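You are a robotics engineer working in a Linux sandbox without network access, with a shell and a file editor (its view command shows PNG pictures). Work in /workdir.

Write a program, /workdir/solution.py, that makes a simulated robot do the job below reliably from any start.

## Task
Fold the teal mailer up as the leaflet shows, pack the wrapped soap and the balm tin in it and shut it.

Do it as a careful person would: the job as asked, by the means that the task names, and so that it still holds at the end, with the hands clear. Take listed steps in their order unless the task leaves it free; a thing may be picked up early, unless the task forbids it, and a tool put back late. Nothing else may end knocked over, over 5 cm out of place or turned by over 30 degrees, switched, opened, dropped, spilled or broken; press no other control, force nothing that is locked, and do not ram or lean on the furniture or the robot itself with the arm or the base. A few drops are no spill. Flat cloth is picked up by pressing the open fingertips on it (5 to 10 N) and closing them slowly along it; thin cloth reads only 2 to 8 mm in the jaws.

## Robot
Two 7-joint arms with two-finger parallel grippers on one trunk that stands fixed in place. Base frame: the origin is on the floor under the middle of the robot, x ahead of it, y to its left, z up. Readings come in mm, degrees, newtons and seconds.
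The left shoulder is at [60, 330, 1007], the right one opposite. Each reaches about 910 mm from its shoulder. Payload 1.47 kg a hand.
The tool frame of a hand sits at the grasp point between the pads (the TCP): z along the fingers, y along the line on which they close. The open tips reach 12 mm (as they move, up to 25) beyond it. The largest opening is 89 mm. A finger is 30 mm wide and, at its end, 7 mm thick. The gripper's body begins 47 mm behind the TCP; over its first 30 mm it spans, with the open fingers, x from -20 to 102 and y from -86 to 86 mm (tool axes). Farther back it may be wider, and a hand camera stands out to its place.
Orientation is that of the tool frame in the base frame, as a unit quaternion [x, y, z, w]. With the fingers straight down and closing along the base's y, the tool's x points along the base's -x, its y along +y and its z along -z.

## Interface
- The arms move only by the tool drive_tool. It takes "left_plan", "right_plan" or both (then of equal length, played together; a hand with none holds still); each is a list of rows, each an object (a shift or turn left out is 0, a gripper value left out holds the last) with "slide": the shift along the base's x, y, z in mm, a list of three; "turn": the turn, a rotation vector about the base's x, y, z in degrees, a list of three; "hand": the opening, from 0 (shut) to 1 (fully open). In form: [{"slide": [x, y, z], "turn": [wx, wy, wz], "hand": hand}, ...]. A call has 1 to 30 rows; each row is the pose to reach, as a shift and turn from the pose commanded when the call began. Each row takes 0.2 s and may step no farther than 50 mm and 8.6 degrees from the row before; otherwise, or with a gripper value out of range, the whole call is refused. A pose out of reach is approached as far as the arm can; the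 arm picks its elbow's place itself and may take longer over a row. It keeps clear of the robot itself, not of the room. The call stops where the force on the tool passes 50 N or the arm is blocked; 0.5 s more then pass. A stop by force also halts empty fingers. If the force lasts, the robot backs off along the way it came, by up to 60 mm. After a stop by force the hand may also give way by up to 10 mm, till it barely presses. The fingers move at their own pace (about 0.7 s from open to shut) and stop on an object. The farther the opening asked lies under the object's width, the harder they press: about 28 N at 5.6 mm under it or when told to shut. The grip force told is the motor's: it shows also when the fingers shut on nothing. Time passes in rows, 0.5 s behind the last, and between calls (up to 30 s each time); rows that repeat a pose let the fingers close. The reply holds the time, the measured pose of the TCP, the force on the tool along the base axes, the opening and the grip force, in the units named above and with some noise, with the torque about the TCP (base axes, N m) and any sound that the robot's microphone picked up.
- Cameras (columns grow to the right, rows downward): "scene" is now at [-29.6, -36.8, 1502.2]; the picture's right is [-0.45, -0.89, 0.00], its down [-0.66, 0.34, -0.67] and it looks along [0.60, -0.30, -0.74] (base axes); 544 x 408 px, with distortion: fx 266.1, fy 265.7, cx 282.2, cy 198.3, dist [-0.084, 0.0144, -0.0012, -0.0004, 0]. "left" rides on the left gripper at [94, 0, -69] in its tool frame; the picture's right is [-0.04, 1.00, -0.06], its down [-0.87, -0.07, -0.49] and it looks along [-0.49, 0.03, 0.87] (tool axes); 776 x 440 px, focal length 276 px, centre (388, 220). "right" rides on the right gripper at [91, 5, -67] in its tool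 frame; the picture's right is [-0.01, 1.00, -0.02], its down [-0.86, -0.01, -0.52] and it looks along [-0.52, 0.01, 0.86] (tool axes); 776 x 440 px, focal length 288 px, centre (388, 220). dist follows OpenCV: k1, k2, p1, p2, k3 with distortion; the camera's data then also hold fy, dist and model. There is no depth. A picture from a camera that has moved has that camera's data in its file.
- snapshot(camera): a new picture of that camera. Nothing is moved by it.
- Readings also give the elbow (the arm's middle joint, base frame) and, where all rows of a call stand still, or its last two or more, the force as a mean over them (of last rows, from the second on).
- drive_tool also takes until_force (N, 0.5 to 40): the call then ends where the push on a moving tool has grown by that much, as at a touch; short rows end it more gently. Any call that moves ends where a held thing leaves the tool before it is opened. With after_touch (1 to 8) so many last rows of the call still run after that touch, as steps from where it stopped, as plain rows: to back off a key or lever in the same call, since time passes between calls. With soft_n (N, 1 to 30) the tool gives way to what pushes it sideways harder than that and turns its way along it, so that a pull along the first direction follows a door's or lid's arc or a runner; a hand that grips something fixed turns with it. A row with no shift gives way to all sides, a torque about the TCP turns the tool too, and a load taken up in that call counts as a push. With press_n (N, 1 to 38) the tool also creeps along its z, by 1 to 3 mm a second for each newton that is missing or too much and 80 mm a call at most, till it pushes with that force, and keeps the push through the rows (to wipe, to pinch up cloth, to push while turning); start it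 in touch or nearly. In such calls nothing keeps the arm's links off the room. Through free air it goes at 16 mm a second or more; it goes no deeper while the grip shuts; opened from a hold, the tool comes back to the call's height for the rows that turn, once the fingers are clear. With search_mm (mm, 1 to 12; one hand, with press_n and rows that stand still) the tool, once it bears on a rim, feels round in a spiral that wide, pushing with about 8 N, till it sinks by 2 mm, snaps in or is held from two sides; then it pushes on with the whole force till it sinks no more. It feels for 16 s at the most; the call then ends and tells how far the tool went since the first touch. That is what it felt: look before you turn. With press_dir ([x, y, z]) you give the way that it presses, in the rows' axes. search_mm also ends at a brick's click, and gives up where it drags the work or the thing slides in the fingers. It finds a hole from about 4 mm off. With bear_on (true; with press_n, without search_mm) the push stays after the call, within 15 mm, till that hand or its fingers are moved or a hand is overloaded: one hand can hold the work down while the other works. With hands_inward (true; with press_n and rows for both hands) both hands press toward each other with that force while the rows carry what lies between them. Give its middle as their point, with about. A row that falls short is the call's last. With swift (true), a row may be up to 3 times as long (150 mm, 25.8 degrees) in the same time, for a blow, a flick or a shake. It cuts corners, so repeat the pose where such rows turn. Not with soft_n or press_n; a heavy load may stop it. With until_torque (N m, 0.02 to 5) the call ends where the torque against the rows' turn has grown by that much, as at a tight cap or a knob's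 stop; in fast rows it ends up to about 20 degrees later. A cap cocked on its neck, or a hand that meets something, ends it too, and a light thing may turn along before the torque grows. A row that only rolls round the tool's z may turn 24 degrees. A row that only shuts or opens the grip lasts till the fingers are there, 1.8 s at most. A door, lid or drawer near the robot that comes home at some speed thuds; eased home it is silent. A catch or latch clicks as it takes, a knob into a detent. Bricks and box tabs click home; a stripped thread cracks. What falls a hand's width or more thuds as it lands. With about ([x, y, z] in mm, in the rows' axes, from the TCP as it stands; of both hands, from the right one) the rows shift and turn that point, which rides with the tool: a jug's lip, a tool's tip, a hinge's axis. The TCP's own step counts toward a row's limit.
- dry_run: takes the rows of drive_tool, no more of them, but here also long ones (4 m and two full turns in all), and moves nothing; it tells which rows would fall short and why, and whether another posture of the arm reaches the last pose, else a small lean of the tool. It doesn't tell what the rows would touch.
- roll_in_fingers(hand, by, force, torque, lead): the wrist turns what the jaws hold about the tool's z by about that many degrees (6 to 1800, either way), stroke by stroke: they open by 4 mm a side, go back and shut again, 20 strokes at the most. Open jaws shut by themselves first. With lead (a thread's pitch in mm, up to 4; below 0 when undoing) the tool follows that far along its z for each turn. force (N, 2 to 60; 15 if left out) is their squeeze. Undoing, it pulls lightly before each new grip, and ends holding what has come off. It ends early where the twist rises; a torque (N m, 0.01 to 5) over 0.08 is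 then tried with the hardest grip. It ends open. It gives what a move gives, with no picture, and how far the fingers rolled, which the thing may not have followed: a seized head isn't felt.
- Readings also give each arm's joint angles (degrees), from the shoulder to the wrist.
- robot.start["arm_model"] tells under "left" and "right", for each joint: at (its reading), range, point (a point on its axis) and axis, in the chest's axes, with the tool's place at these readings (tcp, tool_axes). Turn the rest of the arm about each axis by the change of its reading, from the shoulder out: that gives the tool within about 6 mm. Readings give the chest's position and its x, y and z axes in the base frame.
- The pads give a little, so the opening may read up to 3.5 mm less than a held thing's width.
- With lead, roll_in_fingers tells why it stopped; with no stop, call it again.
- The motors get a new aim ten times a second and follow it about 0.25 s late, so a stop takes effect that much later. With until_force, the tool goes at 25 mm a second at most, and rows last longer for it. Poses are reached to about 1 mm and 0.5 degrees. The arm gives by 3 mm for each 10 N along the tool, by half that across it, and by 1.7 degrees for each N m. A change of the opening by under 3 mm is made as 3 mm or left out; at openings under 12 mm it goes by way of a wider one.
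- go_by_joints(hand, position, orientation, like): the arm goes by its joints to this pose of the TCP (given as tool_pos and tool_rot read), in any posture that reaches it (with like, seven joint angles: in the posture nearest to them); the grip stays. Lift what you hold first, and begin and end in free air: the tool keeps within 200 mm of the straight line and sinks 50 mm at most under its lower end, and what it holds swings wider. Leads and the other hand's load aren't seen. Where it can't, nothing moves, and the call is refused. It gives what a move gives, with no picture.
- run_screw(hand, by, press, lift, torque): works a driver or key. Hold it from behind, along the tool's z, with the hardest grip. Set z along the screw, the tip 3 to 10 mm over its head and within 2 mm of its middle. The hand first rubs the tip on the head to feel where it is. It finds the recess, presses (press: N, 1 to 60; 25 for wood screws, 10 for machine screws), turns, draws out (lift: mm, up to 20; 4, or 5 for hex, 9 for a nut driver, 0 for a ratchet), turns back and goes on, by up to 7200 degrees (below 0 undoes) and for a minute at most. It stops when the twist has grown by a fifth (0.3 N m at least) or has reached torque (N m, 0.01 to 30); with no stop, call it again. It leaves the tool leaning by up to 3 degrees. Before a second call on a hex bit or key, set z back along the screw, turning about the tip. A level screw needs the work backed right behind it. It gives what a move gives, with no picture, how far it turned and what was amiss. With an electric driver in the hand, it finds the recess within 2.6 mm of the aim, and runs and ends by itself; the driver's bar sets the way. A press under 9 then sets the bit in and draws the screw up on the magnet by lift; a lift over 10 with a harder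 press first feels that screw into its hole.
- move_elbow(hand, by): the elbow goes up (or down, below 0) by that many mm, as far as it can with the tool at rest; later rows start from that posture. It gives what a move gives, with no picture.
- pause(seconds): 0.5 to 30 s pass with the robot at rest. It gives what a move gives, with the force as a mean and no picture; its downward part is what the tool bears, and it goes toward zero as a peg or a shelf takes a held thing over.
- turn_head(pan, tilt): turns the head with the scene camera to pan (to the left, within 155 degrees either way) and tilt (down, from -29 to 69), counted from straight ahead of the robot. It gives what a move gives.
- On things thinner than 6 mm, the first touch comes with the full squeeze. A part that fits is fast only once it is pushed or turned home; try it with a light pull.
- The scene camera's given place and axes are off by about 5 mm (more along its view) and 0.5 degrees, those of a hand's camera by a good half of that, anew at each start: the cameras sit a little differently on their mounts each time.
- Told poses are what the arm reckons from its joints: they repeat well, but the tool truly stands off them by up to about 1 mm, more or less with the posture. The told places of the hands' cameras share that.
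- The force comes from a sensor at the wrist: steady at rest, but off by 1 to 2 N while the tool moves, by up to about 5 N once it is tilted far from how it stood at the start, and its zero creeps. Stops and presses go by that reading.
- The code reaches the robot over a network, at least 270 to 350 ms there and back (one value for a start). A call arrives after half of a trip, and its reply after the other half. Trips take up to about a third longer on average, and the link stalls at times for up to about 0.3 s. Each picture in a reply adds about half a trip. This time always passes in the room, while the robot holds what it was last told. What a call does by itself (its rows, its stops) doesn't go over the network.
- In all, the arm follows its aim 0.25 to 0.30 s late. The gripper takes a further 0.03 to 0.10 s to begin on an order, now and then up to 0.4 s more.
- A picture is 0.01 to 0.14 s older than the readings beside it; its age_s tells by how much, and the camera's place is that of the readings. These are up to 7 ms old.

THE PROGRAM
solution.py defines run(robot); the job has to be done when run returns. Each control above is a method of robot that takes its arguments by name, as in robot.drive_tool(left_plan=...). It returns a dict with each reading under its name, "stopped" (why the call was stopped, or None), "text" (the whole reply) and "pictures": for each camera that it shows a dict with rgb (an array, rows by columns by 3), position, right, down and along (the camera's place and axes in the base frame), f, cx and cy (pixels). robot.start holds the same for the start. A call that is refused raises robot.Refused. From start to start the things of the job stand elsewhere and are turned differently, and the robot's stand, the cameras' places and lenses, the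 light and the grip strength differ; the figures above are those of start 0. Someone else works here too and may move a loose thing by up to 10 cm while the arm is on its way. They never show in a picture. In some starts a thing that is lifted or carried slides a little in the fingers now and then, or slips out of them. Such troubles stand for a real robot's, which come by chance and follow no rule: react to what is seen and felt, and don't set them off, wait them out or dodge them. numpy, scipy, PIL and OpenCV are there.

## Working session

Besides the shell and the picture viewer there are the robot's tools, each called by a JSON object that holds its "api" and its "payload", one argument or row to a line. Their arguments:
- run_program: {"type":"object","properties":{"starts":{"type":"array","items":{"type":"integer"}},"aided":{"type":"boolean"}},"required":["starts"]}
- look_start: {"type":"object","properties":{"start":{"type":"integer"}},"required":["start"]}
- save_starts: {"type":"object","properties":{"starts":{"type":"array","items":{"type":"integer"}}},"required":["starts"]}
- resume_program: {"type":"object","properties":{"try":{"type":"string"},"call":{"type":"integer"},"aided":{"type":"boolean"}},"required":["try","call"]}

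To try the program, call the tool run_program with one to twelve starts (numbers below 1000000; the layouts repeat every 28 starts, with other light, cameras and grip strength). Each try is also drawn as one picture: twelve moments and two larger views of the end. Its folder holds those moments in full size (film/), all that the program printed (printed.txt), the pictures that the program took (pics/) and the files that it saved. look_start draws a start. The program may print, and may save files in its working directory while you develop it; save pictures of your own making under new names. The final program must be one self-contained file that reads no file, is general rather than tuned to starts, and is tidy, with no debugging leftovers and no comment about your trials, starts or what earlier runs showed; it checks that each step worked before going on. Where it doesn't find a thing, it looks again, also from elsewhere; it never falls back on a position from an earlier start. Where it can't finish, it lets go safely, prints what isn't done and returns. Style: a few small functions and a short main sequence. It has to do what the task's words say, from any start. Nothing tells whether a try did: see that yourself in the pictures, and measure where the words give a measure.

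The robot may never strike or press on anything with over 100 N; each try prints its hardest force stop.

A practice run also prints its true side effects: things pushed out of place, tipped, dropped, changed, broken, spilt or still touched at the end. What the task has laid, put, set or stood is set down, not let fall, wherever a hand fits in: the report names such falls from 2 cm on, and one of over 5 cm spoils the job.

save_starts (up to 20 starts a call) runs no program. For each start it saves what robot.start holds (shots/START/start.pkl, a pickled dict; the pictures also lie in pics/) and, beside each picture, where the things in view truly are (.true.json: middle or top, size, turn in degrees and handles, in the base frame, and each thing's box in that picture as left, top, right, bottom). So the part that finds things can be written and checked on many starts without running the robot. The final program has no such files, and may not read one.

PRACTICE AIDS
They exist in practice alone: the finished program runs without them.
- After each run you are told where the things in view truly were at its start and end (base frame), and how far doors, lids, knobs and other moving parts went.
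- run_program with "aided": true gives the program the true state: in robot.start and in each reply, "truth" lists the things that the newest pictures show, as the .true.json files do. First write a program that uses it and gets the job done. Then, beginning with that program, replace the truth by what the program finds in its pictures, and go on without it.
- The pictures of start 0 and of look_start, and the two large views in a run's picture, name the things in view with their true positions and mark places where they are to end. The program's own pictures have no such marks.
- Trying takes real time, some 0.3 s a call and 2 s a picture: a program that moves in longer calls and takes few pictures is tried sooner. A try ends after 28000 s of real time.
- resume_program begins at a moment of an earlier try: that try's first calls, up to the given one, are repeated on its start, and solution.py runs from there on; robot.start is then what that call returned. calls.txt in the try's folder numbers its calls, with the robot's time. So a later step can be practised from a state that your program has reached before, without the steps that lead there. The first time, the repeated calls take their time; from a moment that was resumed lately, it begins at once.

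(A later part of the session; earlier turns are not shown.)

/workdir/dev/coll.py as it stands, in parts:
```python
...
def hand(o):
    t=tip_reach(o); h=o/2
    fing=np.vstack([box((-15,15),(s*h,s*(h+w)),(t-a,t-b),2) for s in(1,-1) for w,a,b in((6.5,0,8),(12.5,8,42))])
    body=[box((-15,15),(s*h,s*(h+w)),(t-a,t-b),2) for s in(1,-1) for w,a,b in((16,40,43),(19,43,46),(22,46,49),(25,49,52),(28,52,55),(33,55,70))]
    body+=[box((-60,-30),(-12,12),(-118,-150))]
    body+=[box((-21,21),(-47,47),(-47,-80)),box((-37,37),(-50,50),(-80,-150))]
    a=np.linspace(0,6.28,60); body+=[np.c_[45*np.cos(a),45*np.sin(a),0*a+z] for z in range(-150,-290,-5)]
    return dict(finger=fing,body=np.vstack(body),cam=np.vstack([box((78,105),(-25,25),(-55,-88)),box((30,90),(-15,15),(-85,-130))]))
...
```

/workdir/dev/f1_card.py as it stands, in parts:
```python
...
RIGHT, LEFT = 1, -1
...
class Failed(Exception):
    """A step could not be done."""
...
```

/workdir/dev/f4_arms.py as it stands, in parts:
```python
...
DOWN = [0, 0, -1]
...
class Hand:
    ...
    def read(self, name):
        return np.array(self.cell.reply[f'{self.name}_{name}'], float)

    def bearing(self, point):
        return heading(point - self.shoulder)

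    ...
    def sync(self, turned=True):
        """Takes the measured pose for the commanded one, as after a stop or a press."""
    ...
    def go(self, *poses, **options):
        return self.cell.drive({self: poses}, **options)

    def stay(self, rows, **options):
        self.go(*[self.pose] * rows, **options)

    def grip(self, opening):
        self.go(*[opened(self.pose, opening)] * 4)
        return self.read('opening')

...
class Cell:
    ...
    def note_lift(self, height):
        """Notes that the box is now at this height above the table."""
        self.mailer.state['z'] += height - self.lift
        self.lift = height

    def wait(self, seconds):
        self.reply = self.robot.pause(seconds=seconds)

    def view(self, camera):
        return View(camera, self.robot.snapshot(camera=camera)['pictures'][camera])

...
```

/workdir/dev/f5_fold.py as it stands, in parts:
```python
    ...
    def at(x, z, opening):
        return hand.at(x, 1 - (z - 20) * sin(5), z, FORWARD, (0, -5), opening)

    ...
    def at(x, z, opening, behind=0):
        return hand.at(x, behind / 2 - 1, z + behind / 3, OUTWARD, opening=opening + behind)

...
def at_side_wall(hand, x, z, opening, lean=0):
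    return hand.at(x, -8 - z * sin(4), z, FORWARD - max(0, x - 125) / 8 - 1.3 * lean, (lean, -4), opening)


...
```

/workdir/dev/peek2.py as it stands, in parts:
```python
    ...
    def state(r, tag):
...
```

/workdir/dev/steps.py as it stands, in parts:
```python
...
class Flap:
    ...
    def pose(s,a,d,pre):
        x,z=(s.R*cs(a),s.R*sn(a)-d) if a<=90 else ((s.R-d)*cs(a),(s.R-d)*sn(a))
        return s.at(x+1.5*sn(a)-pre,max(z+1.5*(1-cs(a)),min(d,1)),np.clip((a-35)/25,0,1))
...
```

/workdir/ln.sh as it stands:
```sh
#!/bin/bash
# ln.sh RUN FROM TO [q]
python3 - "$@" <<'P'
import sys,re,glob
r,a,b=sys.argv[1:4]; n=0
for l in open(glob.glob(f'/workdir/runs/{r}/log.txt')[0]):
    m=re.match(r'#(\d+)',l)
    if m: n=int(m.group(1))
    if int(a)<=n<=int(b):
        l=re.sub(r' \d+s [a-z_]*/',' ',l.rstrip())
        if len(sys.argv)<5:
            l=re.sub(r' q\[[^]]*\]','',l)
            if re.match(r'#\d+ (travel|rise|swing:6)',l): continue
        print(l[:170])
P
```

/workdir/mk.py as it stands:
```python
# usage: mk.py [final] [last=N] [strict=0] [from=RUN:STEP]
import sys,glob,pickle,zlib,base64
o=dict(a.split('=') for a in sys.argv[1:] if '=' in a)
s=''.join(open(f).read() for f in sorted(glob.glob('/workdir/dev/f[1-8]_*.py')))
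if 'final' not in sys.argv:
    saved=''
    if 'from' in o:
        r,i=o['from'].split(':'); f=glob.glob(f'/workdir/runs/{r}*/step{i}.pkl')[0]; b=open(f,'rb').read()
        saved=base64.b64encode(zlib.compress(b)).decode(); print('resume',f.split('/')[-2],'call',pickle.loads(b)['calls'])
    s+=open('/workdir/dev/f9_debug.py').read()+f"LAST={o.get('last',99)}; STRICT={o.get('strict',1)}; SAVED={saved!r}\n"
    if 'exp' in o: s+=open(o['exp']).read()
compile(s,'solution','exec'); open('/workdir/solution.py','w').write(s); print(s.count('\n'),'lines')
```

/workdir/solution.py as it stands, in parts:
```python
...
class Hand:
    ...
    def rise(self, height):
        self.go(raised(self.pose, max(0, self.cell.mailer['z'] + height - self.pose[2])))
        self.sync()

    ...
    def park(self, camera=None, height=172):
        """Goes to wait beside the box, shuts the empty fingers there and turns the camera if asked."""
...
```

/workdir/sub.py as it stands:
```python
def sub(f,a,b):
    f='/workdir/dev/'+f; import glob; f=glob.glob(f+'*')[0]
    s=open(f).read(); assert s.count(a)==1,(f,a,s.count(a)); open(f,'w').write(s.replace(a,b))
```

```bash
cd /workdir && ./ln.sh 097_start106 264 318
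```

```text
#264 catch_curled_wall:1242 r[89.4,-10.4,54.5] F[1.1,1.0,3.2] o51 H[0,0,4] low=32 rbe=114 rfe=88 riw=77 row=73 rwt=38 D[1,0,0] -0
#265 catch_curled_wall:1242 r[75.2,-11.6,52.3] F[0.4,0.8,0.2] o45 H[0,0,4] rbe=89 row=87 D[1,0,0] -0
#266 roll_inner_wall:1249 r[75.1,-11.4,45.2] F[-0.2,0.7,1.5] o44 H[0,0,4] low=34 riw=81 rwt=42 D[1,0,0] -0
#267 rock_walls:1003 l[89.5,-2.1,47.6] F[0.6,-0.2,4.5] o19 low=38 D[1,0,0] -0
#268 roll_inner_wall:1251 r[81.2,-9.9,28.9] F[-0.4,0.2,1.0] o32 H[0,0,4] riw=98 rwt=51 D[1,0,0] -0
#269 roll_inner_wall:1253 r[88.1,-8.5,9.3] F[-2.1,0.4,0.1] o9 H[0,0,5] low=40 riw=121 row=90 rwt=58 D[-2,0,0] -0
#270 roll_inner_wall:1258 r[88.3,-6.6,3.6] F[4.9,-11.2,35.2] o9 H[0,0,5] riw=119 rwt=61 D[-2,0,0] -0
#271 roll_inner_wall:1259 r[87.1,-6.3,3.5] F[-2.4,-0.3,13.9] o12 H[0,0,5] rfe=90 D[-2,0,0] -0
#272 rock_walls:1003 l[89.7,-2.9,47.8] F[0.2,-0.1,4.5] o19  D[-2,0,0] -0
#273 roll_inner_wall:1261 r[90.6,-15.3,57.7] F[-0.1,0.7,0.2] o27 H[0,0,3] fw=85 lfe=80 low=38 riw=112 rwt=52 D[15,-7,29] -2 t18
#274 roll_inner_wall:1262 r[89.4,-15.3,50.3] F[1.3,0.8,0.3] o19 H[1,0,5] lbe=83 low=40 riw=121 rwt=58 D[8,-8,26] -0 t16
#275 touch:712 r[89.1,-14.6,41.9] F[0.8,1.5,0.4] o18 H[0,-1,3] rwt=60 D[6,-7,21] -0 t13
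#276 lock_side:1288 r[88.5,-14.7,30.9] F[2.4,2.1,0.6] o15 H[0,-1,4] lbe=86 D[3,-7,15] -0 t9
#277 rock_walls:1003 l[90.4,-2.6,48.1] F[0.2,-0.9,3.2] o22 riw=119 rwt=58 D[1,-8,8] -0 t5
#278 rock_walls:1003 l[90.3,-2.6,47.6] F[0.5,-1.2,2.5] o20  D[0,-8,7] -0 t4
#279 rock_walls:1003 l[90.4,-3.1,48.4] F[-0.2,-1.0,3.5] o20  D[0,-8,7] -0 t4
#280 lock_side:1292 r[88.2,-14.4,4.4] F[5.6,-4.1,17.9] o9 H[0,-1,4] lbe=82 D[-1,-8,0] -0
#281 grip:707 r[86.0,-13.8,1.3] F[-0.2,-0.3,8.3] o50 H[0,-1,4] riw=113 rwt=52 D[-2,-8,0] -0
#284 grip:707 r[175.0,-29.8,171.9] F[-0.2,0.4,0.3] o0 H[0,0,2]  D[33,-8,33] 1 t21
CHECK FAILED 10 lock the right inner wall #284 bw=83 fw=84 lbe=77 lfe=78 low=38 rbe=88 rfe=80 riw=71 row=52 rwt=35 D[33,-8,33] 1 t21
END 10 #284 bw=83 fw=84 lbe=77 lfe=78 low=38 rbe=88 rfe=80 riw=71 row=52 rwt=35 D[33,-8,33] 1 t21
```

```bash
cd /workdir && python3 - <<'P'
from sub import sub
sub('f5','''def roll_inner_wall(hand, holder, again):
    """Pinches the inner wall against the ears; one that has been curled before is also drawn down."""''','''def roll_inner_wall(hand, holder):
    """Pinches the inner wall down against the ears."""''')
sub('f5','''    if again:
        hand.stay(15, press_n=36, press_dir=DOWN)
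''','')
sub('f5','''    again = side in cell.curled
    if again:
        for panel, angle''','''    if side in cell.curled:
        for panel, angle''')
sub('f5','''    if again:
        catch''','''    if side in cell.curled:
        catch''')
sub('f5',"roll_inner_wall(worker, holder, again)","roll_inner_wall(worker, holder)")
sub('f5',"(('top', 42), ('inner', 61))","(('top', 48), ('inner', 61))")
P
cat > dev/x_curl.py <<'E'
def experiment(cell):
    for cam in ('scene', 'left', 'right'): cell.view(cam)
    t = TRUTH['teal mailer']; m = cell.mailer; cell.note_lift(0)
    m.state.update(x=t['centre'][0], y=t['centre'][1], yaw=t['yaw'])
    for h in cell.hands.values():
        h.pose[6] = h.read('opening'); h.pose[3] = h.bearing(h.read('tool_pos')) - h.side * h.read('joint angles')[6]; h.sync(); h.holding = None
    cell.hands[LEFT].holding = 'down'; cell.curled.add(RIGHT)
    w = cell.hands[RIGHT]; w.go(at_side_wall(w, 84, 10, 24), step=3); cell.wait(4)
    global roll_inner_wall
    real = roll_inner_wall; first = []
    def roll_inner_wall(hand, holder):
        if hand.side == LEFT and not first:
            first.append(1); at = partial(at_side_wall, hand)
            hand.go(*[at((x + 97) / 2, z, 97 - x) for x, z in map(on_inner_wall, range(105, 151, 15))], at(84, 10, 24), step=4); cell.wait(4)
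            hand.grip(49); raise Failed('test')
        real(hand, holder)
    w.grip(49)
    return True
E
python3 mk.py from=088_start39:10 exp=dev/x_curl.py strict=0 last=12
```

```text
resume 088_start39 call 223
1774 lines
```

{"api": "resume_program", "payload": {
  "try": "088_start39",
  "call": 248,
  "aided": true
}}

```text
start 39: the program ran to its end; ended at 845 s after 108 calls; force stops 0; side effects: gift box right side is still touched; gift box right inner is still touched; picture: runs/098_start39/film.png
truly, at the start (base frame, mm): teal mailer middle [416.0, -54.0, 749.0], turned -61.0 degrees; wrapped soap middle [678.0, -199.0, 756.0], turned 153.0 degrees; teal mailer inside top [420.0, -52.0, 750.0], turned -61.0 degrees; balm tin middle [646.0, -386.0, 757.0], turned 66.0 degrees; teal mailer right front ear middle [398.0, -196.0, 749.0], turned to -0.0 degrees (shut 90.0, open 0.0); teal mailer back wall middle [492.0, -12.0, 749.0], turned to -0.0 degrees (shut 90.0, open 0.0); teal mailer front wall middle [341.0, -96.0, 749.0], turned to 0.0 degrees (shut 90.0, open 0.0); teal mailer left back ear middle [435.0, 87.0, 749.0], turned to 0.0 degrees (shut 90.0, open 0.0); teal mailer lid middle [565.0, 28.0, 749.0], turned to -0.0 degrees (shut 90.0, open 0.0); teal mailer left outer wall middle [357.0, 53.0, 749.0], turned to -0.0 degrees (shut 90.0, open 0.0); teal mailer left lid wing middle [516.0, 119.0, 749.0], turned to 0.0 degrees (shut 90.0, open 0.0); teal mailer right outer wall middle [476.0, -162.0, 749.0], turned to -0.0 degrees (shut 90.0, open 0.0); teal mailer right wall top middle [492.0, -191.0, 749.0], turned to 0.0 degrees (shut 90.0, open 0.0); teal mailer left wall top middle [341.0, 82.0, 749.0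], turned to 0.0 degrees (shut 90.0, open 0.0); teal mailer right inner wall middle [508.0, -219.0, 749.0], turned to 0.0 degrees (shut 90.0, open 0.0); teal mailer right back ear middle [546.0, -114.0, 749.0], turned to 0.0 degrees (shut 90.0, open 0.0)
truly, at the end (base frame, mm): teal mailer middle [473.0, -27.0, 749.0], turned -93.0 degrees; teal mailer inside top [477.0, -28.0, 750.0], turned -93.0 degrees; balm tin middle [646.0, -386.0, 757.0], turned 66.0 degrees; teal mailer right wall top middle [468.0, -117.0, 808.0], turned to 89.3 degrees (shut 90.0, open 0.0); teal mailer right inner wall middle [468.0, -114.0, 779.0], turned to 91.2 degrees (shut 90.0, open 0.0); teal mailer right outer wall middle [467.0, -121.0, 778.0], turned to 89.7 degrees (shut 90.0, open 0.0); teal mailer right front ear middle [436.0, -115.0, 777.0], turned to 89.5 degrees (shut 90.0, open 0.0); teal mailer right back ear middle [500.0, -119.0, 777.0], turned to 89.5 degrees (shut 90.0, open 0.0); teal mailer right lid wing middle [525.0, -134.0, 863.0], turned to 1.3 degrees (shut 90.0, open 0.0); teal mailer front wall middle [416.0, -24.0, 778.0], turned to 89.2 degrees (shut 90.0, open 0.0); teal mailer back wall middle [530.0, -31.0, 778.0], turned to 89.2 degrees (shut 90.0, open 0.0); teal mailer lid middle [532.0, -31.0, 863.0], turned to -1.0 degrees (shut 90.0, open 0.0); teal mailer left lid wing middle [538.0, 73.0, 863.0], turned to 0.0 degrees (shut 90.0, open 0.0); teal mailer left wall top middle [479.0, 63.0, 808.0], turned to 93.1 degrees (shut 90.0, open 0.0); teal mailer left inner wall middle [478.0, 59.0, 778.0], turned to 86.2 degrees (shut 90.0, open 0.0); teal mailer left front ear middle [447.0, 65.0, 777.0], turned to 89.5 degrees (shut 90.0, open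 0.0)
truly, parts that move: teal mailer right front ear turns from 90 (shut) to 0 (open) degrees: -0 at the start, -5 to 131.9 on the way, 89.5 at the end; teal mailer back wall turns from 90 (shut) to 0 (open) degrees: -0 at the start, -0 to 92.2 on the way, 89.2 at the end; teal mailer front wall turns from 90 (shut) to 0 (open) degrees: 0 at the start, 0 to 137.2 on the way, 89.2 at the end; teal mailer left back ear turns from 90 (shut) to 0 (open) degrees: 0 at the start, -5.6 to 133.1 on the way, 89.5 at the end; teal mailer lid turns from 90 (shut) to 0 (open) degrees: -0 at the start, -5.4 to 14.4 on the way, -1 at the end; teal mailer left outer wall turns from 90 (shut) to 0 (open) degrees: -0 at the start, -0 to 94.9 on the way, 89.5 at the end; teal mailer left lid wing turns from 90 (shut) to 0 (open) degrees: 0 at the start, 0 to 0 on the way, 0 at the end; teal mailer right outer wall turns from 90 (shut) to 0 (open) degrees: -0 at the start, -0 to 93.9 on the way, 89.7 at the end
  !#253 lock_side/catch_curled_wall:1242 stopped in row 30 (right hand): the held thing left the tool; the commanded pose is now the measured one
11 lock_side: test
END 12 #331 bw=89 fw=89 lbe=90 lfe=90 liw=86 low=90 lwt=93 rbe=90 rfe=90 riw=91 row=90 rwt=89 D[0,-1,1] 1
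```

```bash
cd /workdir && ./ln.sh 098_start39 224 400 | cut -c1-150 | grep -v swing | head -70
```

```text
#228 experiment:1764 r[81.5,-9.2,15.3] F[-3.8,-4.3,11.7] o26 H[-1,-1,5] bw=88 fw=89 lbe=87 lfe=88 low=52 rfe=90 riw=61 row=90 rwt=98 D[0,0,1] 0
#229 experiment:1764 H[-3,-3,11] H[-1,-1,5]  D[0,0,1] 0
#230 grip:707 r[84.5,-10.0,9.0] F[-1.1,-1.1,0.2] o50 H[-1,-1,5] riw=56 D[0,0,1] 0
== 10 lock the right inner wall call 230
#233 grip:707 r[174.8,-29.5,172.3] F[-0.5,-0.3,0.1] o0 H[0,-1,6]  D[1,0,1] 0
#236 grip:707 l[174.7,-30.1,171.5] F[-0.7,-0.3,0.1] o0  D[1,0,1] 0
  look240 [472.4,-29.6,746.7,-93.2] rwt:46/58 riw:48/34 lwt:12/1 c0.13 | rbe=79 D[0,0,1] 0
#245 touch:712 l[99.4,-0.3,57.6] F[-0.4,-0.4,1.1] o50  D[0,0,1] 0
#246 hold_upright:990 l[87.6,0.9,46.0] F[0.4,-1.8,11.3] o12 bw=90 fw=91 lbe=88 lfe=87 low=48 l=-4 D[0,0,1] 0
#247 hold_upright:993 l[89.0,-0.4,47.5] F[0.5,0.3,5.2] o19 bw=88 fw=88 l=-2 D[0,0,1] 0
  look247 [473.1,-29.9,746.7,-93.1] rwt:49/58 riw:47/34 lfe:77/85 lwt:11/1 c0.04 |  D[0,-1,1] 0
  look249 [473.1,-29.8,746.7,-93.1] rwt:51/58 riw:46/34 lfe:77/85 lwt:11/1 c0.04 | bw=88 fw=88 lbe=86 lfe=85 low=48 l=-2 rbe=79 rfe=80 riw=34 row=52 r
#253 catch_curled_wall:1242 r[89.5,-10.9,54.4] F[0.0,0.1,1.4] o51 H[0,0,2] rbe=88 rfe=88 riw=47 row=71 rwt=68 D[-2,-1,1] 0
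  !#253 lock_side/catch_curled_wall:1242 stopped in row 30 (right hand): the held thing left the tool; the commanded pose is now the measured one
#254 catch_curled_wall:1242 r[75.3,-10.7,51.6] F[0.3,-0.6,0.6] o46 H[0,0,3] riw=41 row=85 rwt=73 D[-2,-1,1] 0
#255 roll_inner_wall:1249 r[74.9,-10.9,44.7] F[-0.5,0.3,1.1] o45 H[0,0,4] rwt=80 D[-2,-1,1] 0
#256 rock_walls:1003 l[89.2,-0.7,49.0] F[-0.2,-0.4,3.3] o18  D[-2,-1,1] 0
#257 roll_inner_wall:1251 r[81.0,-10.0,28.8] F[-1.5,-0.9,1.5] o32 H[0,0,4] lfe=85 riw=52 row=89 rwt=97 D[-1,-1,1] 0
#258 roll_inner_wall:1253 r[89.3,-8.2,11.2] F[0.5,-2.7,7.3] o9 H[-1,1,4] lbe=84 low=45 rbe=90 rfe=90 riw=108 rwt=72 D[-1,0,1] 0
#259 roll_inner_wall:1257 r[89.7,-8.5,11.5] F[-0.5,-0.4,0.0] o12 H[-1,1,4] riw=99 rwt=80 D[-1,0,1] 0
  !#259 roll_inner_wall/roll_inner_wall:1257 heard: click,click
#260 rock_walls:1003 l[88.7,-0.9,49.2] F[-1.1,-1.7,5.1] o21 low=42 D[-1,0,1] 0
#261 roll_inner_wall:1259 r[89.8,-13.9,74.6] F[-0.6,-0.4,-0.3] o26 H[-1,-1,5]  D[-1,0,1] 0
#262 roll_inner_wall:1260 r[87.6,-12.9,69.6] F[-0.6,-0.4,-0.2] o0 H[-1,-1,5]  D[-1,0,1] 0
#263 touch:712 r[87.0,-12.8,64.0] F[-0.4,-0.4,0.4] o0 H[-1,0,2]  D[-1,0,1] 0
#264 lock_side:1285 r[86.5,-12.4,63.6] F[-0.2,-1.8,5.5] o0 H[0,0,1]  D[-1,0,1] 0
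#265 lock_side:1289 r[85.6,-12.4,62.3] F[2.1,-5.9,16.1] o0 H[0,0,1] riw=91 rwt=88 D[-1,0,1] 0
== 11 lock the left inner wall call 267
#271 grip:707 l[174.9,-29.8,171.5] F[-0.1,-0.4,0.0] o0  D[-1,-1,1] 0
  look275 [473.5,-28.9,746.7,-93.3] lwt:11/1 c0.06 |  D[0,-2,1] 0
#282 hold_wall:1013 r[89.4,-8.0,25.1] F[-0.4,-0.3,-0.2] o30  D[0,-2,1] 0
#283 grip:707 r[89.6,-8.0,24.9] F[-0.5,-0.4,-0.2] o10  D[-1,-1,1] 0
  look283 [473.5,-28.4,746.8,-93.4] lwt:11/1 c0.07 | bw=88 fw=88 lbe=83 lfe=84 low=42 rbe=90 rfe=90 riw=91 row=90 rwt=89 D[0,0,1] 0
#287 tip_inner_wall:1231 l[248.4,-11.5,51.2] F[-0.1,0.0,0.1] o0 H[-1,0,0]  D[0,0,1] 0
#288 tip_inner_wall:1233 l[121.7,-15.8,104.5] F[0.0,0.0,0.0] o0 H[0,-1,0] lbe=89 lfe=89 liw=2 low=81 lwt=3 D[0,0,1] 0
#289 tip_inner_wall:1233 l[117.1,-15.9,106.0] F[0.3,0.2,0.0] o0 H[0,0,0]  D[0,0,1] 0
#290 tip_inner_wall:1234 l[78.0,-12.6,67.0] F[0.5,-0.5,1.9] o45 H[0,1,0] liw=12 low=90 lwt=74 D[0,0,1] -1
#291 roll_inner_wall:1770 l[82.1,-8.4,15.2] F[-0.4,-2.9,11.1] o27 H[-1,-1,0] liw=60 lwt=99 D[0,0,1] -1
#292 roll_inner_wall:1770 H[0,1,0] H[-1,-1,9]  D[0,0,1] -1
#293 grip:707 l[84.1,-9.1,9.6] F[-1.4,-0.8,0.2] o49 H[-2,0,0] liw=54 D[0,0,1] 0
#296 grip:707 l[174.6,-30.6,172.3] F[0.0,0.0,0.0] o0 H[-1,0,0]  D[0,0,1] 0
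#297 grip:707 r[89.8,-7.6,24.7] F[-0.9,-0.2,0.0] o22  D[0,0,1] 0
#300 grip:707 r[174.8,-29.9,171.9] F[-0.6,-0.2,0.2] o0  D[0,0,1] 0
  look306 [474.1,-27.8,746.8,-93.5] lfe:77/86 lwt:50/58 liw:62/33 c0.07 |  D[0,-1,1] 1
#313 hold_wall:1013 r[89.3,-7.5,24.8] F[-0.5,-0.4,0.0] o30  D[0,-1,1] 1
#314 grip:707 r[89.2,-7.8,24.5] F[-0.5,-0.4,0.6] o10  D[-1,-1,1] 1
  look314 [474.0,-27.4,746.8,-93.6] lfe:77/86 lwt:48/58 liw:54/33 c0.06 | bw=88 fw=88 lbe=85 lfe=86 liw=33 low=53 lwt=58 rbe=90 rfe=90 riw=91 row=90 r
#319 catch_curled_wall:1242 l[86.1,-12.1,53.1] F[0.0,0.3,0.6] o51 H[0,0,0] lbe=88 lfe=88 liw=42 low=75 lwt=72 D[0,-1,1] 1
#320 catch_curled_wall:1242 l[75.1,-11.9,52.5] F[0.5,-0.5,0.3] o44 H[0,0,0] liw=40 low=87 D[1,-1,1] -0
#321 roll_inner_wall:1249 l[74.5,-11.5,45.5] F[-0.2,-0.5,0.7] o45 H[0,0,0] lwt=78 D[0,-1,1] 1
#322 roll_inner_wall:1251 l[80.4,-11.0,29.3] F[-0.7,0.3,0.9] o30 H[0,-1,0] liw=50 lwt=98 D[0,-1,1] 1
#323 roll_inner_wall:1253 l[89.6,-9.0,12.0] F[0.7,-0.2,3.9] o9 H[1,1,0] liw=108 low=90 lwt=72 D[1,-1,1] -0
#324 roll_inner_wall:1257 l[89.5,-9.1,12.5] F[-0.4,-0.1,-0.5] o12 H[-1,0,0] liw=100 lwt=79 D[0,-1,1] 1
#325 roll_inner_wall:1259 l[89.2,-14.2,76.2] F[-0.3,0.0,-0.2] o26 H[0,0,0]  D[0,-1,1] 1
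#326 roll_inner_wall:1260 l[86.7,-13.7,70.0] F[-0.1,-0.2,0.5] o0 H[0,0,0]  D[0,-1,1] 1
  !#326 roll_inner_wall/roll_inner_wall:1260 heard: click,click
#327 touch:712 l[85.9,-12.8,64.3] F[-0.3,0.3,0.7] o0 H[0,0,0]  D[1,-1,1] 1
#328 lock_side:1285 l[85.6,-12.3,64.0] F[-0.6,-0.7,5.0] o0 H[0,1,0]  D[1,-1,1] -0
#329 lock_side:1289 l[84.4,-12.7,62.3] F[0.5,-5.3,15.8] o0 H[0,1,0] lbe=90 liw=86 lwt=94 D[1,-1,1] -0
END 12 #331 bw=89 fw=89 lbe=90 lfe=90 liw=86 low=90 lwt=93 rbe=90 rfe=90 riw=91 row=90 rwt=89 D[0,-1,1] 1
```

```bash
cd /workdir && python3 - <<'P'
from sub import sub
sub('f5',"(('top', 48), ('inner', 61))","(('top', 50), ('inner', 48))")
sub('f5','''    hand.holding = None
    hand.park()
''','''    hand.holding = None
    if hand.cell.station is None:
        hand.rise(170)
    else:
        hand.park()
''')
P
python3 mk.py final && cp solution.py dev/final_099.py && python3 -m pyflakes solution.py 2>/dev/null; diff dev/final_089.py solution.py | grep -c '^[<>]'
```

```text
1669 lines
157
```

{"api": "run_program", "payload": {
  "starts": [111,112,113,114,115,116,117,118,119,134]
}}

```text
start 111: the program ran to its end; ended at 1285 s after 565 calls; force stops 0; side effects: none; picture: runs/099_start111/film.png
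truly, at the start (base frame, mm): teal mailer middle [533.0, 164.0, 739.0], turned -53.0 degrees; wrapped soap middle [650.0, -151.0, 747.0], turned -42.0 degrees; teal mailer inside top [537.0, 166.0, 740.0], turned -53.0 degrees; balm tin middle [809.0, -22.0, 747.0], turned 107.0 degrees; teal mailer right front ear middle [535.0, 21.0, 739.0], turned to -0.0 degrees (shut 90.0, open 0.0); teal mailer left front ear middle [397.0, 204.0, 739.0], turned to -0.0 degrees (shut 90.0, open 0.0); teal mailer left wall top middle [439.0, 288.0, 739.0], turned to 0.0 degrees (shut 90.0, open 0.0); teal mailer left inner wall middle [420.0, 314.0, 739.0], turned to 0.0 degrees (shut 90.0, open 0.0); teal mailer left outer wall middle [459.0, 262.0, 739.0], turned to -0.0 degrees (shut 90.0, open 0.0); teal mailer right inner wall middle [647.0, 14.0, 739.0], turned to 0.0 degrees (shut 90.0, open 0.0); teal mailer right wall top middle [627.0, 39.0, 739.0], turned to 0.0 degrees (shut 90.0, open 0.0); teal mailer right outer wall middle [608.0, 66.0, 739.0], turned to -0.0 degrees (shut 90.0, open 0.0); teal mailer left back ear middle [532.0, 306.0, 739.0], turned to 0.0 degrees (shut 90.0, open 0.0); teal mailer front wall middle [465.0, 112.0, 739.0], turned to 0.0 degrees (shut 90.0, open 0.0); scrap tin middle [390.0, 464.0, 752.0], turned -66.0 degrees; knurled top nut middle [344.0, 597.0, 874.0], turned -60.0 degrees
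truly, at the end (base frame, mm): teal mailer left wall top middle [580.0, 221.0, 798.0], turned to 89.2 degrees (shut 90.0, open 0.0); teal mailer right wall top middle [605.0, 43.0, 798.0], turned to 91.0 degrees (shut 90.0, open 0.0); teal mailer left outer wall middle [580.0, 225.0, 768.0], turned to 89.5 degrees (shut 90.0, open 0.0); teal mailer left lid wing middle [582.0, 214.0, 774.0], turned to 89.0 degrees (shut 90.0, open 0.0); teal mailer right outer wall middle [605.0, 39.0, 768.0], turned to 89.5 degrees (shut 90.0, open 0.0); teal mailer right lid wing middle [604.0, 51.0, 774.0], turned to 89.0 degrees (shut 90.0, open 0.0); teal mailer lid middle [593.0, 132.0, 795.0], turned to 91.5 degrees (shut 90.0, open 0.0); teal mailer front wall middle [536.0, 124.0, 768.0], turned to 89.4 degrees (shut 90.0, open 0.0); teal mailer back wall middle [648.0, 140.0, 768.0], turned to 90.9 degrees (shut 90.0, open 0.0); scrap tin middle [390.0, 464.0, 752.0], turned -66.0 degrees; knurled top nut middle [344.0, 597.0, 874.0], turned -60.0 degrees; chrome handle middle [316.0, 580.0, 857.0], turned -60.0 degrees; chrome dome middle [344.0, 597.0, 831.0], turned -60.0 degrees; leaflet middle [881.0, 465.0, 870.0], turned -70.0 degrees
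truly, parts that move: teal mailer right front ear turns from 90 (shut) to 0 (open) degrees: -0 at the start, -7.6 to 132.2 on the way, 89.5 at the end; teal mailer left front ear turns from 90 (shut) to 0 (open) degrees: -0 at the start, -7.6 to 135.4 on the way, 89.5 at the end; teal mailer left wall top turns from 90 (shut) to 0 (open) degrees: 0 at the start, 0 to 99.3 on the way, 89.2 at the end; teal mailer left inner wall turns from 90 (shut) to 0 (open) degrees: 0 at the start, 0 to 108.5 on the way, 90.1 at the end; teal mailer left outer wall turns from 90 (shut) to 0 (open) degrees: -0 at the start, -0 to 94.5 on the way, 89.5 at the end; teal mailer right inner wall turns from 90 (shut) to 0 (open) degrees: 0 at the start, 0 to 106.8 on the way, 88.3 at the end; teal mailer right wall top turns from 90 (shut) to 0 (open) degrees: 0 at the start, -0.3 to 99.2 on the way, 91 at the end; teal mailer right outer wall turns from 90 (shut) to 0 (open) degrees: -0 at the start, -0 to 93.9 on the way, 89.5 at the end
pack: the balm tin is not to be seen
The mailer is folded, packed and shut.

start 112: the program ran to its end; ended at 1164 s after 498 calls; force stops 0; side effects: none; picture: runs/099_start112/film.png
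truly, at the start (base frame, mm): teal mailer middle [549.0, -199.0, 743.0], turned -97.0 degrees; wrapped soap middle [693.0, -447.0, 751.0], turned 5.0 degrees; teal mailer inside top [553.0, -199.0, 745.0], turned -97.0 degrees; balm tin middle [452.0, -505.0, 751.0], turned 14.0 degrees; teal mailer left front ear middle [478.0, -75.0, 743.0], turned to -0.0 degrees (shut 90.0, open 0.0); teal mailer left wall top middle [567.0, -44.0, 743.0], turned to 0.0 degrees (shut 90.0, open 0.0); teal mailer left outer wall middle [563.0, -77.0, 743.0], turned to -0.0 degrees (shut 90.0, open 0.0); teal mailer left inner wall middle [571.0, -12.0, 743.0], turned to 0.0 degrees (shut 90.0, open 0.0); teal mailer front wall middle [464.0, -189.0, 743.0], turned to 0.0 degrees (shut 90.0, open 0.0); teal mailer left back ear middle [646.0, -95.0, 743.0], turned to 0.0 degrees (shut 90.0, open 0.0); scrap tin middle [573.0, 130.0, 755.0], turned -70.0 degrees; teal mailer back wall middle [634.0, -209.0, 743.0], turned to -0.0 degrees (shut 90.0, open 0.0); teal mailer right front ear middle [451.0, -303.0, 743.0], turned to -0.0 degrees (shut 90.0, open 0.0); teal mailer right inner wall middle [527.0, -386.0, 743.0], turned to 0.0 degrees (shut 90.0, open 0.0); teal mailer right wall top middle [531.0, -354.0, 743.0], turned to 0.0 degrees (shut 90.0, open 0.0); teal mailer left lid wing middle [731.0, -116.0, 743.0], turned to 0.0 degrees (shut 90.0, open 0.0)
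truly, at the end (base frame, mm): teal mailer right wall top middle [542.0, -250.0, 802.0], turned to 90.8 degrees (shut 90.0, open 0.0); teal mailer left wall top middle [581.0, -73.0, 802.0], turned to 91.7 degrees (shut 90.0, open 0.0); teal mailer right outer wall middle [541.0, -253.0, 773.0], turned to 89.5 degrees (shut 90.0, open 0.0); teal mailer right lid wing middle [544.0, -242.0, 778.0], turned to 89.0 degrees (shut 90.0, open 0.0); teal mailer left outer wall middle [582.0, -70.0, 773.0], turned to 89.5 degrees (shut 90.0, open 0.0); teal mailer left lid wing middle [580.0, -81.0, 779.0], turned to 89.0 degrees (shut 90.0, open 0.0); teal mailer right inner wall middle [543.0, -246.0, 773.0], turned to 88.5 degrees (shut 90.0, open 0.0); teal mailer left inner wall middle [580.0, -77.0, 773.0], turned to 87.6 degrees (shut 90.0, open 0.0); scrap tin middle [573.0, 130.0, 755.0], turned -70.0 degrees; teal mailer lid middle [562.0, -162.0, 800.0], turned to 91.5 degrees (shut 90.0, open 0.0); teal mailer front wall middle [506.0, -149.0, 773.0], turned to 89.5 degrees (shut 90.0, open 0.0); teal mailer tuck flap middle [509.0, -150.0, 772.0], turned to 88.1 degrees (shut 90.0, open 0.0); teal mailer back wall middle [616.0, -174.0, 773.0], turned to 90.9 degrees (shut 90.0, open 0.0); knurled top nut middle [622.0, 296.0, 879.0], turned -95.0 degrees; chrome handle middle [590.0, 299.0, 862.0], turned -95.0 degrees; chrome dome middle [622.0, 296.0, 835.0], turned -95.0 degrees
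truly, parts that move: teal mailer left front ear turns from 90 (shut) to 0 (open) degrees: -0 at the start, -9.2 to 138.6 on the way, 89.5 at the end; teal mailer left wall top turns from 90 (shut) to 0 (open) degrees: 0 at the start, -0.3 to 99.5 on the way, 91.7 at the end; teal mailer left outer wall turns from 90 (shut) to 0 (open) degrees: -0 at the start, -0 to 94 on the way, 89.5 at the end; teal mailer left inner wall turns from 90 (shut) to 0 (open) degrees: 0 at the start, 0 to 109.3 on the way, 87.6 at the end; teal mailer front wall turns from 90 (shut) to 0 (open) degrees: 0 at the start, 0 to 139.3 on the way, 89.5 at the end; teal mailer left back ear turns from 90 (shut) to 0 (open) degrees: 0 at the start, -5.1 to 134.3 on the way, 89.5 at the end; teal mailer back wall turns from 90 (shut) to 0 (open) degrees: -0 at the start, -0 to 91.3 on the way, 90.9 at the end; teal mailer right front ear turns from 90 (shut) to 0 (open) degrees: -0 at the start, -9.2 to 134.4 on the way, 89.5 at the end
The mailer is folded, packed and shut.

start 113: the program ran to its end; ended at 1090 s after 493 calls; force stops 0; side effects: none; picture: runs/099_start113/film.png
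truly, at the start (base frame, mm): teal mailer middle [590.0, -203.0, 746.0], turned -38.0 degrees; wrapped soap middle [683.0, -433.0, 755.0], turned -142.0 degrees; teal mailer inside top [592.0, -199.0, 748.0], turned -38.0 degrees; balm tin middle [419.0, -312.0, 753.0], turned -85.0 degrees; teal mailer left inner wall middle [442.0, -86.0, 746.0], turned to 0.0 degrees (shut 90.0, open 0.0); teal mailer left wall top middle [468.0, -106.0, 746.0], turned to 0.0 degrees (shut 90.0, open 0.0); teal mailer left back ear middle [552.0, -65.0, 746.0], turned to 0.0 degrees (shut 90.0, open 0.0); teal mailer left outer wall middle [493.0, -126.0, 746.0], turned to -0.0 degrees (shut 90.0, open 0.0); teal mailer left lid wing middle [615.0, -4.0, 746.0], turned to 0.0 degrees (shut 90.0, open 0.0); teal mailer left front ear middle [447.0, -198.0, 746.0], turned to -0.0 degrees (shut 90.0, open 0.0); scrap tin middle [408.0, 132.0, 759.0], turned -77.0 degrees; teal mailer front wall middle [537.0, -270.0, 746.0], turned to 0.0 degrees (shut 90.0, open 0.0); teal mailer back wall middle [643.0, -135.0, 746.0], turned to -0.0 degrees (shut 90.0, open 0.0); teal mailer lid middle [696.0, -69.0, 746.0], turned to -0.0 degrees (shut 90.0, open 0.0); teal mailer right front ear middle [628.0, -340.0, 746.0], turned to -0.0 degrees (shut 90.0, open 0.0); teal mailer tuck flap middle [746.0, -6.0, 746.0], turned to -0.0 degrees (shut 90.0, open 0.0)
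truly, at the end (base frame, mm): teal mailer right wall top middle [543.0, -172.0, 805.0], turned to 88.3 degrees (shut 90.0, open 0.0); teal mailer left wall top middle [561.0, 7.0, 805.0], turned to 92.4 degrees (shut 90.0, open 0.0); teal mailer right outer wall middle [543.0, -175.0, 776.0], turned to 89.5 degrees (shut 90.0, open 0.0); teal mailer right lid wing middle [545.0, -164.0, 781.0], turned to 89.0 degrees (shut 90.0, open 0.0); teal mailer left outer wall middle [561.0, 11.0, 776.0], turned to 89.5 degrees (shut 90.0, open 0.0); teal mailer left lid wing middle [561.0, 0.0, 781.0], turned to 89.0 degrees (shut 90.0, open 0.0); teal mailer right inner wall middle [544.0, -168.0, 776.0], turned to 91.0 degrees (shut 90.0, open 0.0); teal mailer left inner wall middle [561.0, 4.0, 776.0], turned to 86.9 degrees (shut 90.0, open 0.0); teal mailer lid middle [553.0, -82.0, 803.0], turned to 91.5 degrees (shut 90.0, open 0.0); scrap tin middle [407.0, 131.0, 759.0], turned -77.0 degrees; teal mailer front wall middle [496.0, -77.0, 775.0], turned to 89.5 degrees (shut 90.0, open 0.0); knurled top nut middle [476.0, 339.0, 881.0], turned -84.0 degrees; teal mailer back wall middle [608.0, -88.0, 776.0], turned to 90.9 degrees (shut 90.0, open 0.0); chrome handle middle [444.0, 335.0, 865.0], turned -84.0 degrees; chrome dome middle [476.0, 339.0, 838.0], turned -84.0 degrees; worn cartridge middle [390.0, 480.0, 791.0], turned -44.0 degrees
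truly, parts that move: teal mailer left inner wall turns from 90 (shut) to 0 (open) degrees: 0 at the start, 0 to 108.8 on the way, 86.9 at the end; teal mailer left wall top turns from 90 (shut) to 0 (open) degrees: 0 at the start, -0.3 to 99.5 on the way, 92.4 at the end; teal mailer left back ear turns from 90 (shut) to 0 (open) degrees: 0 at the start, -5.4 to 132.1 on the way, 89.5 at the end; teal mailer left outer wall turns from 90 (shut) to 0 (open) degrees: -0 at the start, -0 to 94.5 on the way, 89.5 at the end; teal mailer left lid wing turns from 90 (shut) to 0 (open) degrees: 0 at the start, 0 to 129.9 on the way, 89 at the end; teal mailer left front ear turns from 90 (shut) to 0 (open) degrees: -0 at the start, -3 to 138.1 on the way, 89.5 at the end; teal mailer front wall turns from 90 (shut) to 0 (open) degrees: 0 at the start, 0 to 136.1 on the way, 89.5 at the end; teal mailer back wall turns from 90 (shut) to 0 (open) degrees: -0 at the start, -0 to 91.5 on the way, 90.9 at the end
The mailer is folded, packed and shut.

start 114: the program ran to its end; ended at 1154 s after 508 calls; force stops 0; side effects: none; picture: runs/099_start114/film.png
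truly, at the start (base frame, mm): teal mailer middle [552.0, -203.0, 749.0], turned -92.0 degrees; wrapped soap middle [588.0, -474.0, 757.0], turned 12.0 degrees; teal mailer inside top [556.0, -203.0, 750.0], turned -92.0 degrees; balm tin middle [713.0, -414.0, 756.0], turned 142.0 degrees; teal mailer left front ear middle [472.0, -84.0, 749.0], turned to -0.0 degrees (shut 90.0, open 0.0); teal mailer left inner wall middle [560.0, -15.0, 749.0], turned to 0.0 degrees (shut 90.0, open 0.0); teal mailer left wall top middle [559.0, -47.0, 749.0], turned to 0.0 degrees (shut 90.0, open 0.0); teal mailer left outer wall middle [557.0, -80.0, 749.0], turned to -0.0 degrees (shut 90.0, open 0.0); scrap tin middle [441.0, 123.0, 762.0], turned -29.0 degrees; teal mailer front wall middle [466.0, -199.0, 749.0], turned to 0.0 degrees (shut 90.0, open 0.0); teal mailer left back ear middle [641.0, -92.0, 749.0], turned to 0.0 degrees (shut 90.0, open 0.0); teal mailer right inner wall middle [544.0, -391.0, 749.0], turned to 0.0 degrees (shut 90.0, open 0.0); teal mailer back wall middle [638.0, -207.0, 749.0], turned to -0.0 degrees (shut 90.0, open 0.0); teal mailer right front ear middle [462.0, -314.0, 749.0], turned to -0.0 degrees (shut 90.0, open 0.0); teal mailer right wall top middle [545.0, -359.0, 749.0], turned to 0.0 degrees (shut 90.0, open 0.0); knurled top nut middle [396.0, 332.0, 884.0], turned -75.0 degrees
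truly, at the end (base frame, mm): teal mailer right wall top middle [540.0, -251.0, 808.0], turned to 87.6 degrees (shut 90.0, open 0.0); teal mailer left wall top middle [580.0, -75.0, 808.0], turned to 92.0 degrees (shut 90.0, open 0.0); teal mailer right outer wall middle [540.0, -254.0, 779.0], turned to 89.5 degrees (shut 90.0, open 0.0); teal mailer right lid wing middle [543.0, -244.0, 784.0], turned to 89.0 degrees (shut 90.0, open 0.0); teal mailer left outer wall middle [581.0, -72.0, 779.0], turned to 89.5 degrees (shut 90.0, open 0.0); teal mailer left lid wing middle [579.0, -83.0, 784.0], turned to 89.0 degrees (shut 90.0, open 0.0); teal mailer right inner wall middle [541.0, -247.0, 779.0], turned to 91.7 degrees (shut 90.0, open 0.0); teal mailer left inner wall middle [579.0, -79.0, 779.0], turned to 87.3 degrees (shut 90.0, open 0.0); teal mailer lid middle [561.0, -163.0, 805.0], turned to 91.5 degrees (shut 90.0, open 0.0); teal mailer front wall middle [505.0, -151.0, 778.0], turned to 89.4 degrees (shut 90.0, open 0.0); teal mailer tuck flap middle [508.0, -151.0, 777.0], turned to 88.1 degrees (shut 90.0, open 0.0); scrap tin middle [441.0, 123.0, 762.0], turned -29.0 degrees; teal mailer back wall middle [615.0, -175.0, 778.0], turned to 90.9 degrees (shut 90.0, open 0.0); knurled top nut middle [396.0, 332.0, 884.0], turned -75.0 degrees; chrome handle middle [365.0, 324.0, 867.0], turned -75.0 degrees; leaflet middle [909.0, -46.0, 880.0], turned -67.0 degrees
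truly, parts that move: teal mailer left front ear turns from 90 (shut) to 0 (open) degrees: -0 at the start, -5.5 to 138.4 on the way, 89.5 at the end; teal mailer left inner wall turns from 90 (shut) to 0 (open) degrees: 0 at the start, 0 to 109.1 on the way, 87.3 at the end; teal mailer left wall top turns from 90 (shut) to 0 (open) degrees: 0 at the start, -0.3 to 99.3 on the way, 92 at the end; teal mailer left outer wall turns from 90 (shut) to 0 (open) degrees: -0 at the start, -0 to 94.3 on the way, 89.5 at the end; teal mailer front wall turns from 90 (shut) to 0 (open) degrees: 0 at the start, 0 to 137.4 on the way, 89.4 at the end; teal mailer left back ear turns from 90 (shut) to 0 (open) degrees: 0 at the start, -5.3 to 134.1 on the way, 89.5 at the end; teal mailer right inner wall turns from 90 (shut) to 0 (open) degrees: 0 at the start, 0 to 108.5 on the way, 91.7 at the end; teal mailer back wall turns from 90 (shut) to 0 (open) degrees: -0 at the start, -0 to 91.3 on the way, 90.9 at the end
The mailer is folded, packed and shut.

start 115: the program ran to its end; ended at 1122 s after 478 calls; force stops 0; side effects: none; picture: runs/099_start115/film.png
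truly, at the start (base frame, mm): teal mailer middle [540.0, 92.0, 737.0], turned -59.0 degrees; wrapped soap middle [655.0, -165.0, 745.0], turned -114.0 degrees; teal mailer inside top [544.0, 94.0, 738.0], turned -59.0 degrees; balm tin middle [850.0, -34.0, 744.0], turned 33.0 degrees; teal mailer left inner wall middle [443.0, 253.0, 737.0], turned to 0.0 degrees (shut 90.0, open 0.0); teal mailer left wall top middle [460.0, 225.0, 737.0], turned to 0.0 degrees (shut 90.0, open 0.0); teal mailer left outer wall middle [477.0, 197.0, 737.0], turned to -0.0 degrees (shut 90.0, open 0.0); teal mailer left back ear middle [554.0, 234.0, 737.0], turned to 0.0 degrees (shut 90.0, open 0.0); teal mailer left front ear middle [409.0, 147.0, 737.0], turned to -0.0 degrees (shut 90.0, open 0.0); scrap tin middle [422.0, 423.0, 749.0], turned -60.0 degrees; teal mailer left lid wing middle [634.0, 269.0, 737.0], turned to 0.0 degrees (shut 90.0, open 0.0); teal mailer back wall middle [614.0, 136.0, 737.0], turned to -0.0 degrees (shut 90.0, open 0.0); teal mailer front wall middle [467.0, 48.0, 737.0], turned to -0.0 degrees (shut 90.0, open 0.0); teal mailer right front ear middle [527.0, -50.0, 737.0], turned to -0.0 degrees (shut 90.0, open 0.0); teal mailer lid middle [686.0, 180.0, 737.0], turned to -0.0 degrees (shut 90.0, open 0.0); knurled top nut middle [341.0, 587.0, 872.0], turned -60.0 degrees
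truly, at the end (base frame, mm): teal mailer left wall top middle [541.0, 134.0, 796.0], turned to 89.9 degrees (shut 90.0, open 0.0); teal mailer right wall top middle [557.0, -46.0, 796.0], turned to 89.1 degrees (shut 90.0, open 0.0); teal mailer left outer wall middle [541.0, 137.0, 767.0], turned to 89.5 degrees (shut 90.0, open 0.0); teal mailer left lid wing middle [542.0, 126.0, 772.0], turned to 89.0 degrees (shut 90.0, open 0.0); teal mailer left inner wall middle [541.0, 130.0, 767.0], turned to 89.4 degrees (shut 90.0, open 0.0); teal mailer right outer wall middle [557.0, -49.0, 767.0], turned to 89.5 degrees (shut 90.0, open 0.0); teal mailer right lid wing middle [557.0, -38.0, 772.0], turned to 89.0 degrees (shut 90.0, open 0.0); teal mailer right inner wall middle [557.0, -42.0, 767.0], turned to 90.2 degrees (shut 90.0, open 0.0); teal mailer lid middle [550.0, 44.0, 793.0], turned to 91.5 degrees (shut 90.0, open 0.0); teal mailer front wall middle [493.0, 39.0, 766.0], turned to 89.5 degrees (shut 90.0, open 0.0); teal mailer back wall middle [605.0, 49.0, 766.0], turned to 90.9 degrees (shut 90.0, open 0.0); scrap tin middle [422.0, 423.0, 749.0], turned -60.0 degrees; knurled top nut middle [341.0, 587.0, 872.0], turned -60.0 degrees; chrome handle middle [313.0, 571.0, 855.0], turned -60.0 degrees; chrome dome middle [341.0, 587.0, 829.0], turned -60.0 degrees; leaflet middle [913.0, 349.0, 868.0], turned -56.0 degrees
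truly, parts that move: teal mailer left inner wall turns from 90 (shut) to 0 (open) degrees: 0 at the start, 0 to 108 on the way, 89.4 at the end; teal mailer left wall top turns from 90 (shut) to 0 (open) degrees: 0 at the start, 0 to 99.2 on the way, 89.9 at the end; teal mailer left outer wall turns from 90 (shut) to 0 (open) degrees: -0 at the start, -0 to 94.4 on the way, 89.5 at the end; teal mailer left back ear turns from 90 (shut) to 0 (open) degrees: 0 at the start, -5 to 133.1 on the way, 89.5 at the end; teal mailer left front ear turns from 90 (shut) to 0 (open) degrees: -0 at the start, -5.7 to 136.4 on the way, 89.5 at the end; teal mailer left lid wing turns from 90 (shut) to 0 (open) degrees: 0 at the start, -1.7 to 129.4 on the way, 89 at the end; teal mailer back wall turns from 90 (shut) to 0 (open) degrees: -0 at the start, -0 to 92.1 on the way, 90.9 at the end; teal mailer front wall turns from 90 (shut) to 0 (open) degrees: -0 at the start, -0.1 to 137.5 on the way, 89.5 at the end
The mailer is folded, packed and shut.

start 116: the program ran to its end; ended at 1128 s after 519 calls; force stops 0; side effects: none; picture: runs/099_start116/film.png
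truly, at the start (base frame, mm): teal mailer middle [526.0, -72.0, 733.0], turned 9.0 degrees; wrapped soap middle [498.0, -321.0, 742.0], turned -169.0 degrees; teal mailer inside top [525.0, -68.0, 735.0], turned 9.0 degrees; balm tin middle [343.0, -248.0, 741.0], turned -134.0 degrees; teal mailer left front ear middle [426.0, -174.0, 733.0], turned to -0.0 degrees (shut 90.0, open 0.0); teal mailer back wall middle [512.0, 13.0, 733.0], turned to -0.0 degrees (shut 90.0, open 0.0); teal mailer left back ear middle [399.0, -7.0, 733.0], turned to 0.0 degrees (shut 90.0, open 0.0); teal mailer lid middle [499.0, 96.0, 733.0], turned to -0.0 degrees (shut 90.0, open 0.0); teal mailer left outer wall middle [404.0, -91.0, 733.0], turned to -0.0 degrees (shut 90.0, open 0.0); teal mailer left lid wing middle [396.0, 81.0, 733.0], turned to 0.0 degrees (shut 90.0, open 0.0); teal mailer left inner wall middle [340.0, -102.0, 733.0], turned to 0.0 degrees (shut 90.0, open 0.0); teal mailer left wall top middle [372.0, -97.0, 733.0], turned to 0.0 degrees (shut 90.0, open 0.0); teal mailer right back ear middle [626.0, 30.0, 733.0], turned to 0.0 degrees (shut 90.0, open 0.0); teal mailer front wall middle [539.0, -157.0, 733.0], turned to 0.0 degrees (shut 90.0, open 0.0); teal mailer tuck flap middle [486.0, 176.0, 733.0], turned to -0.0 degrees (shut 90.0, open 0.0); teal mailer right lid wing middle [601.0, 114.0, 733.0], turned to 0.0 degrees (shut 90.0, open 0.0)
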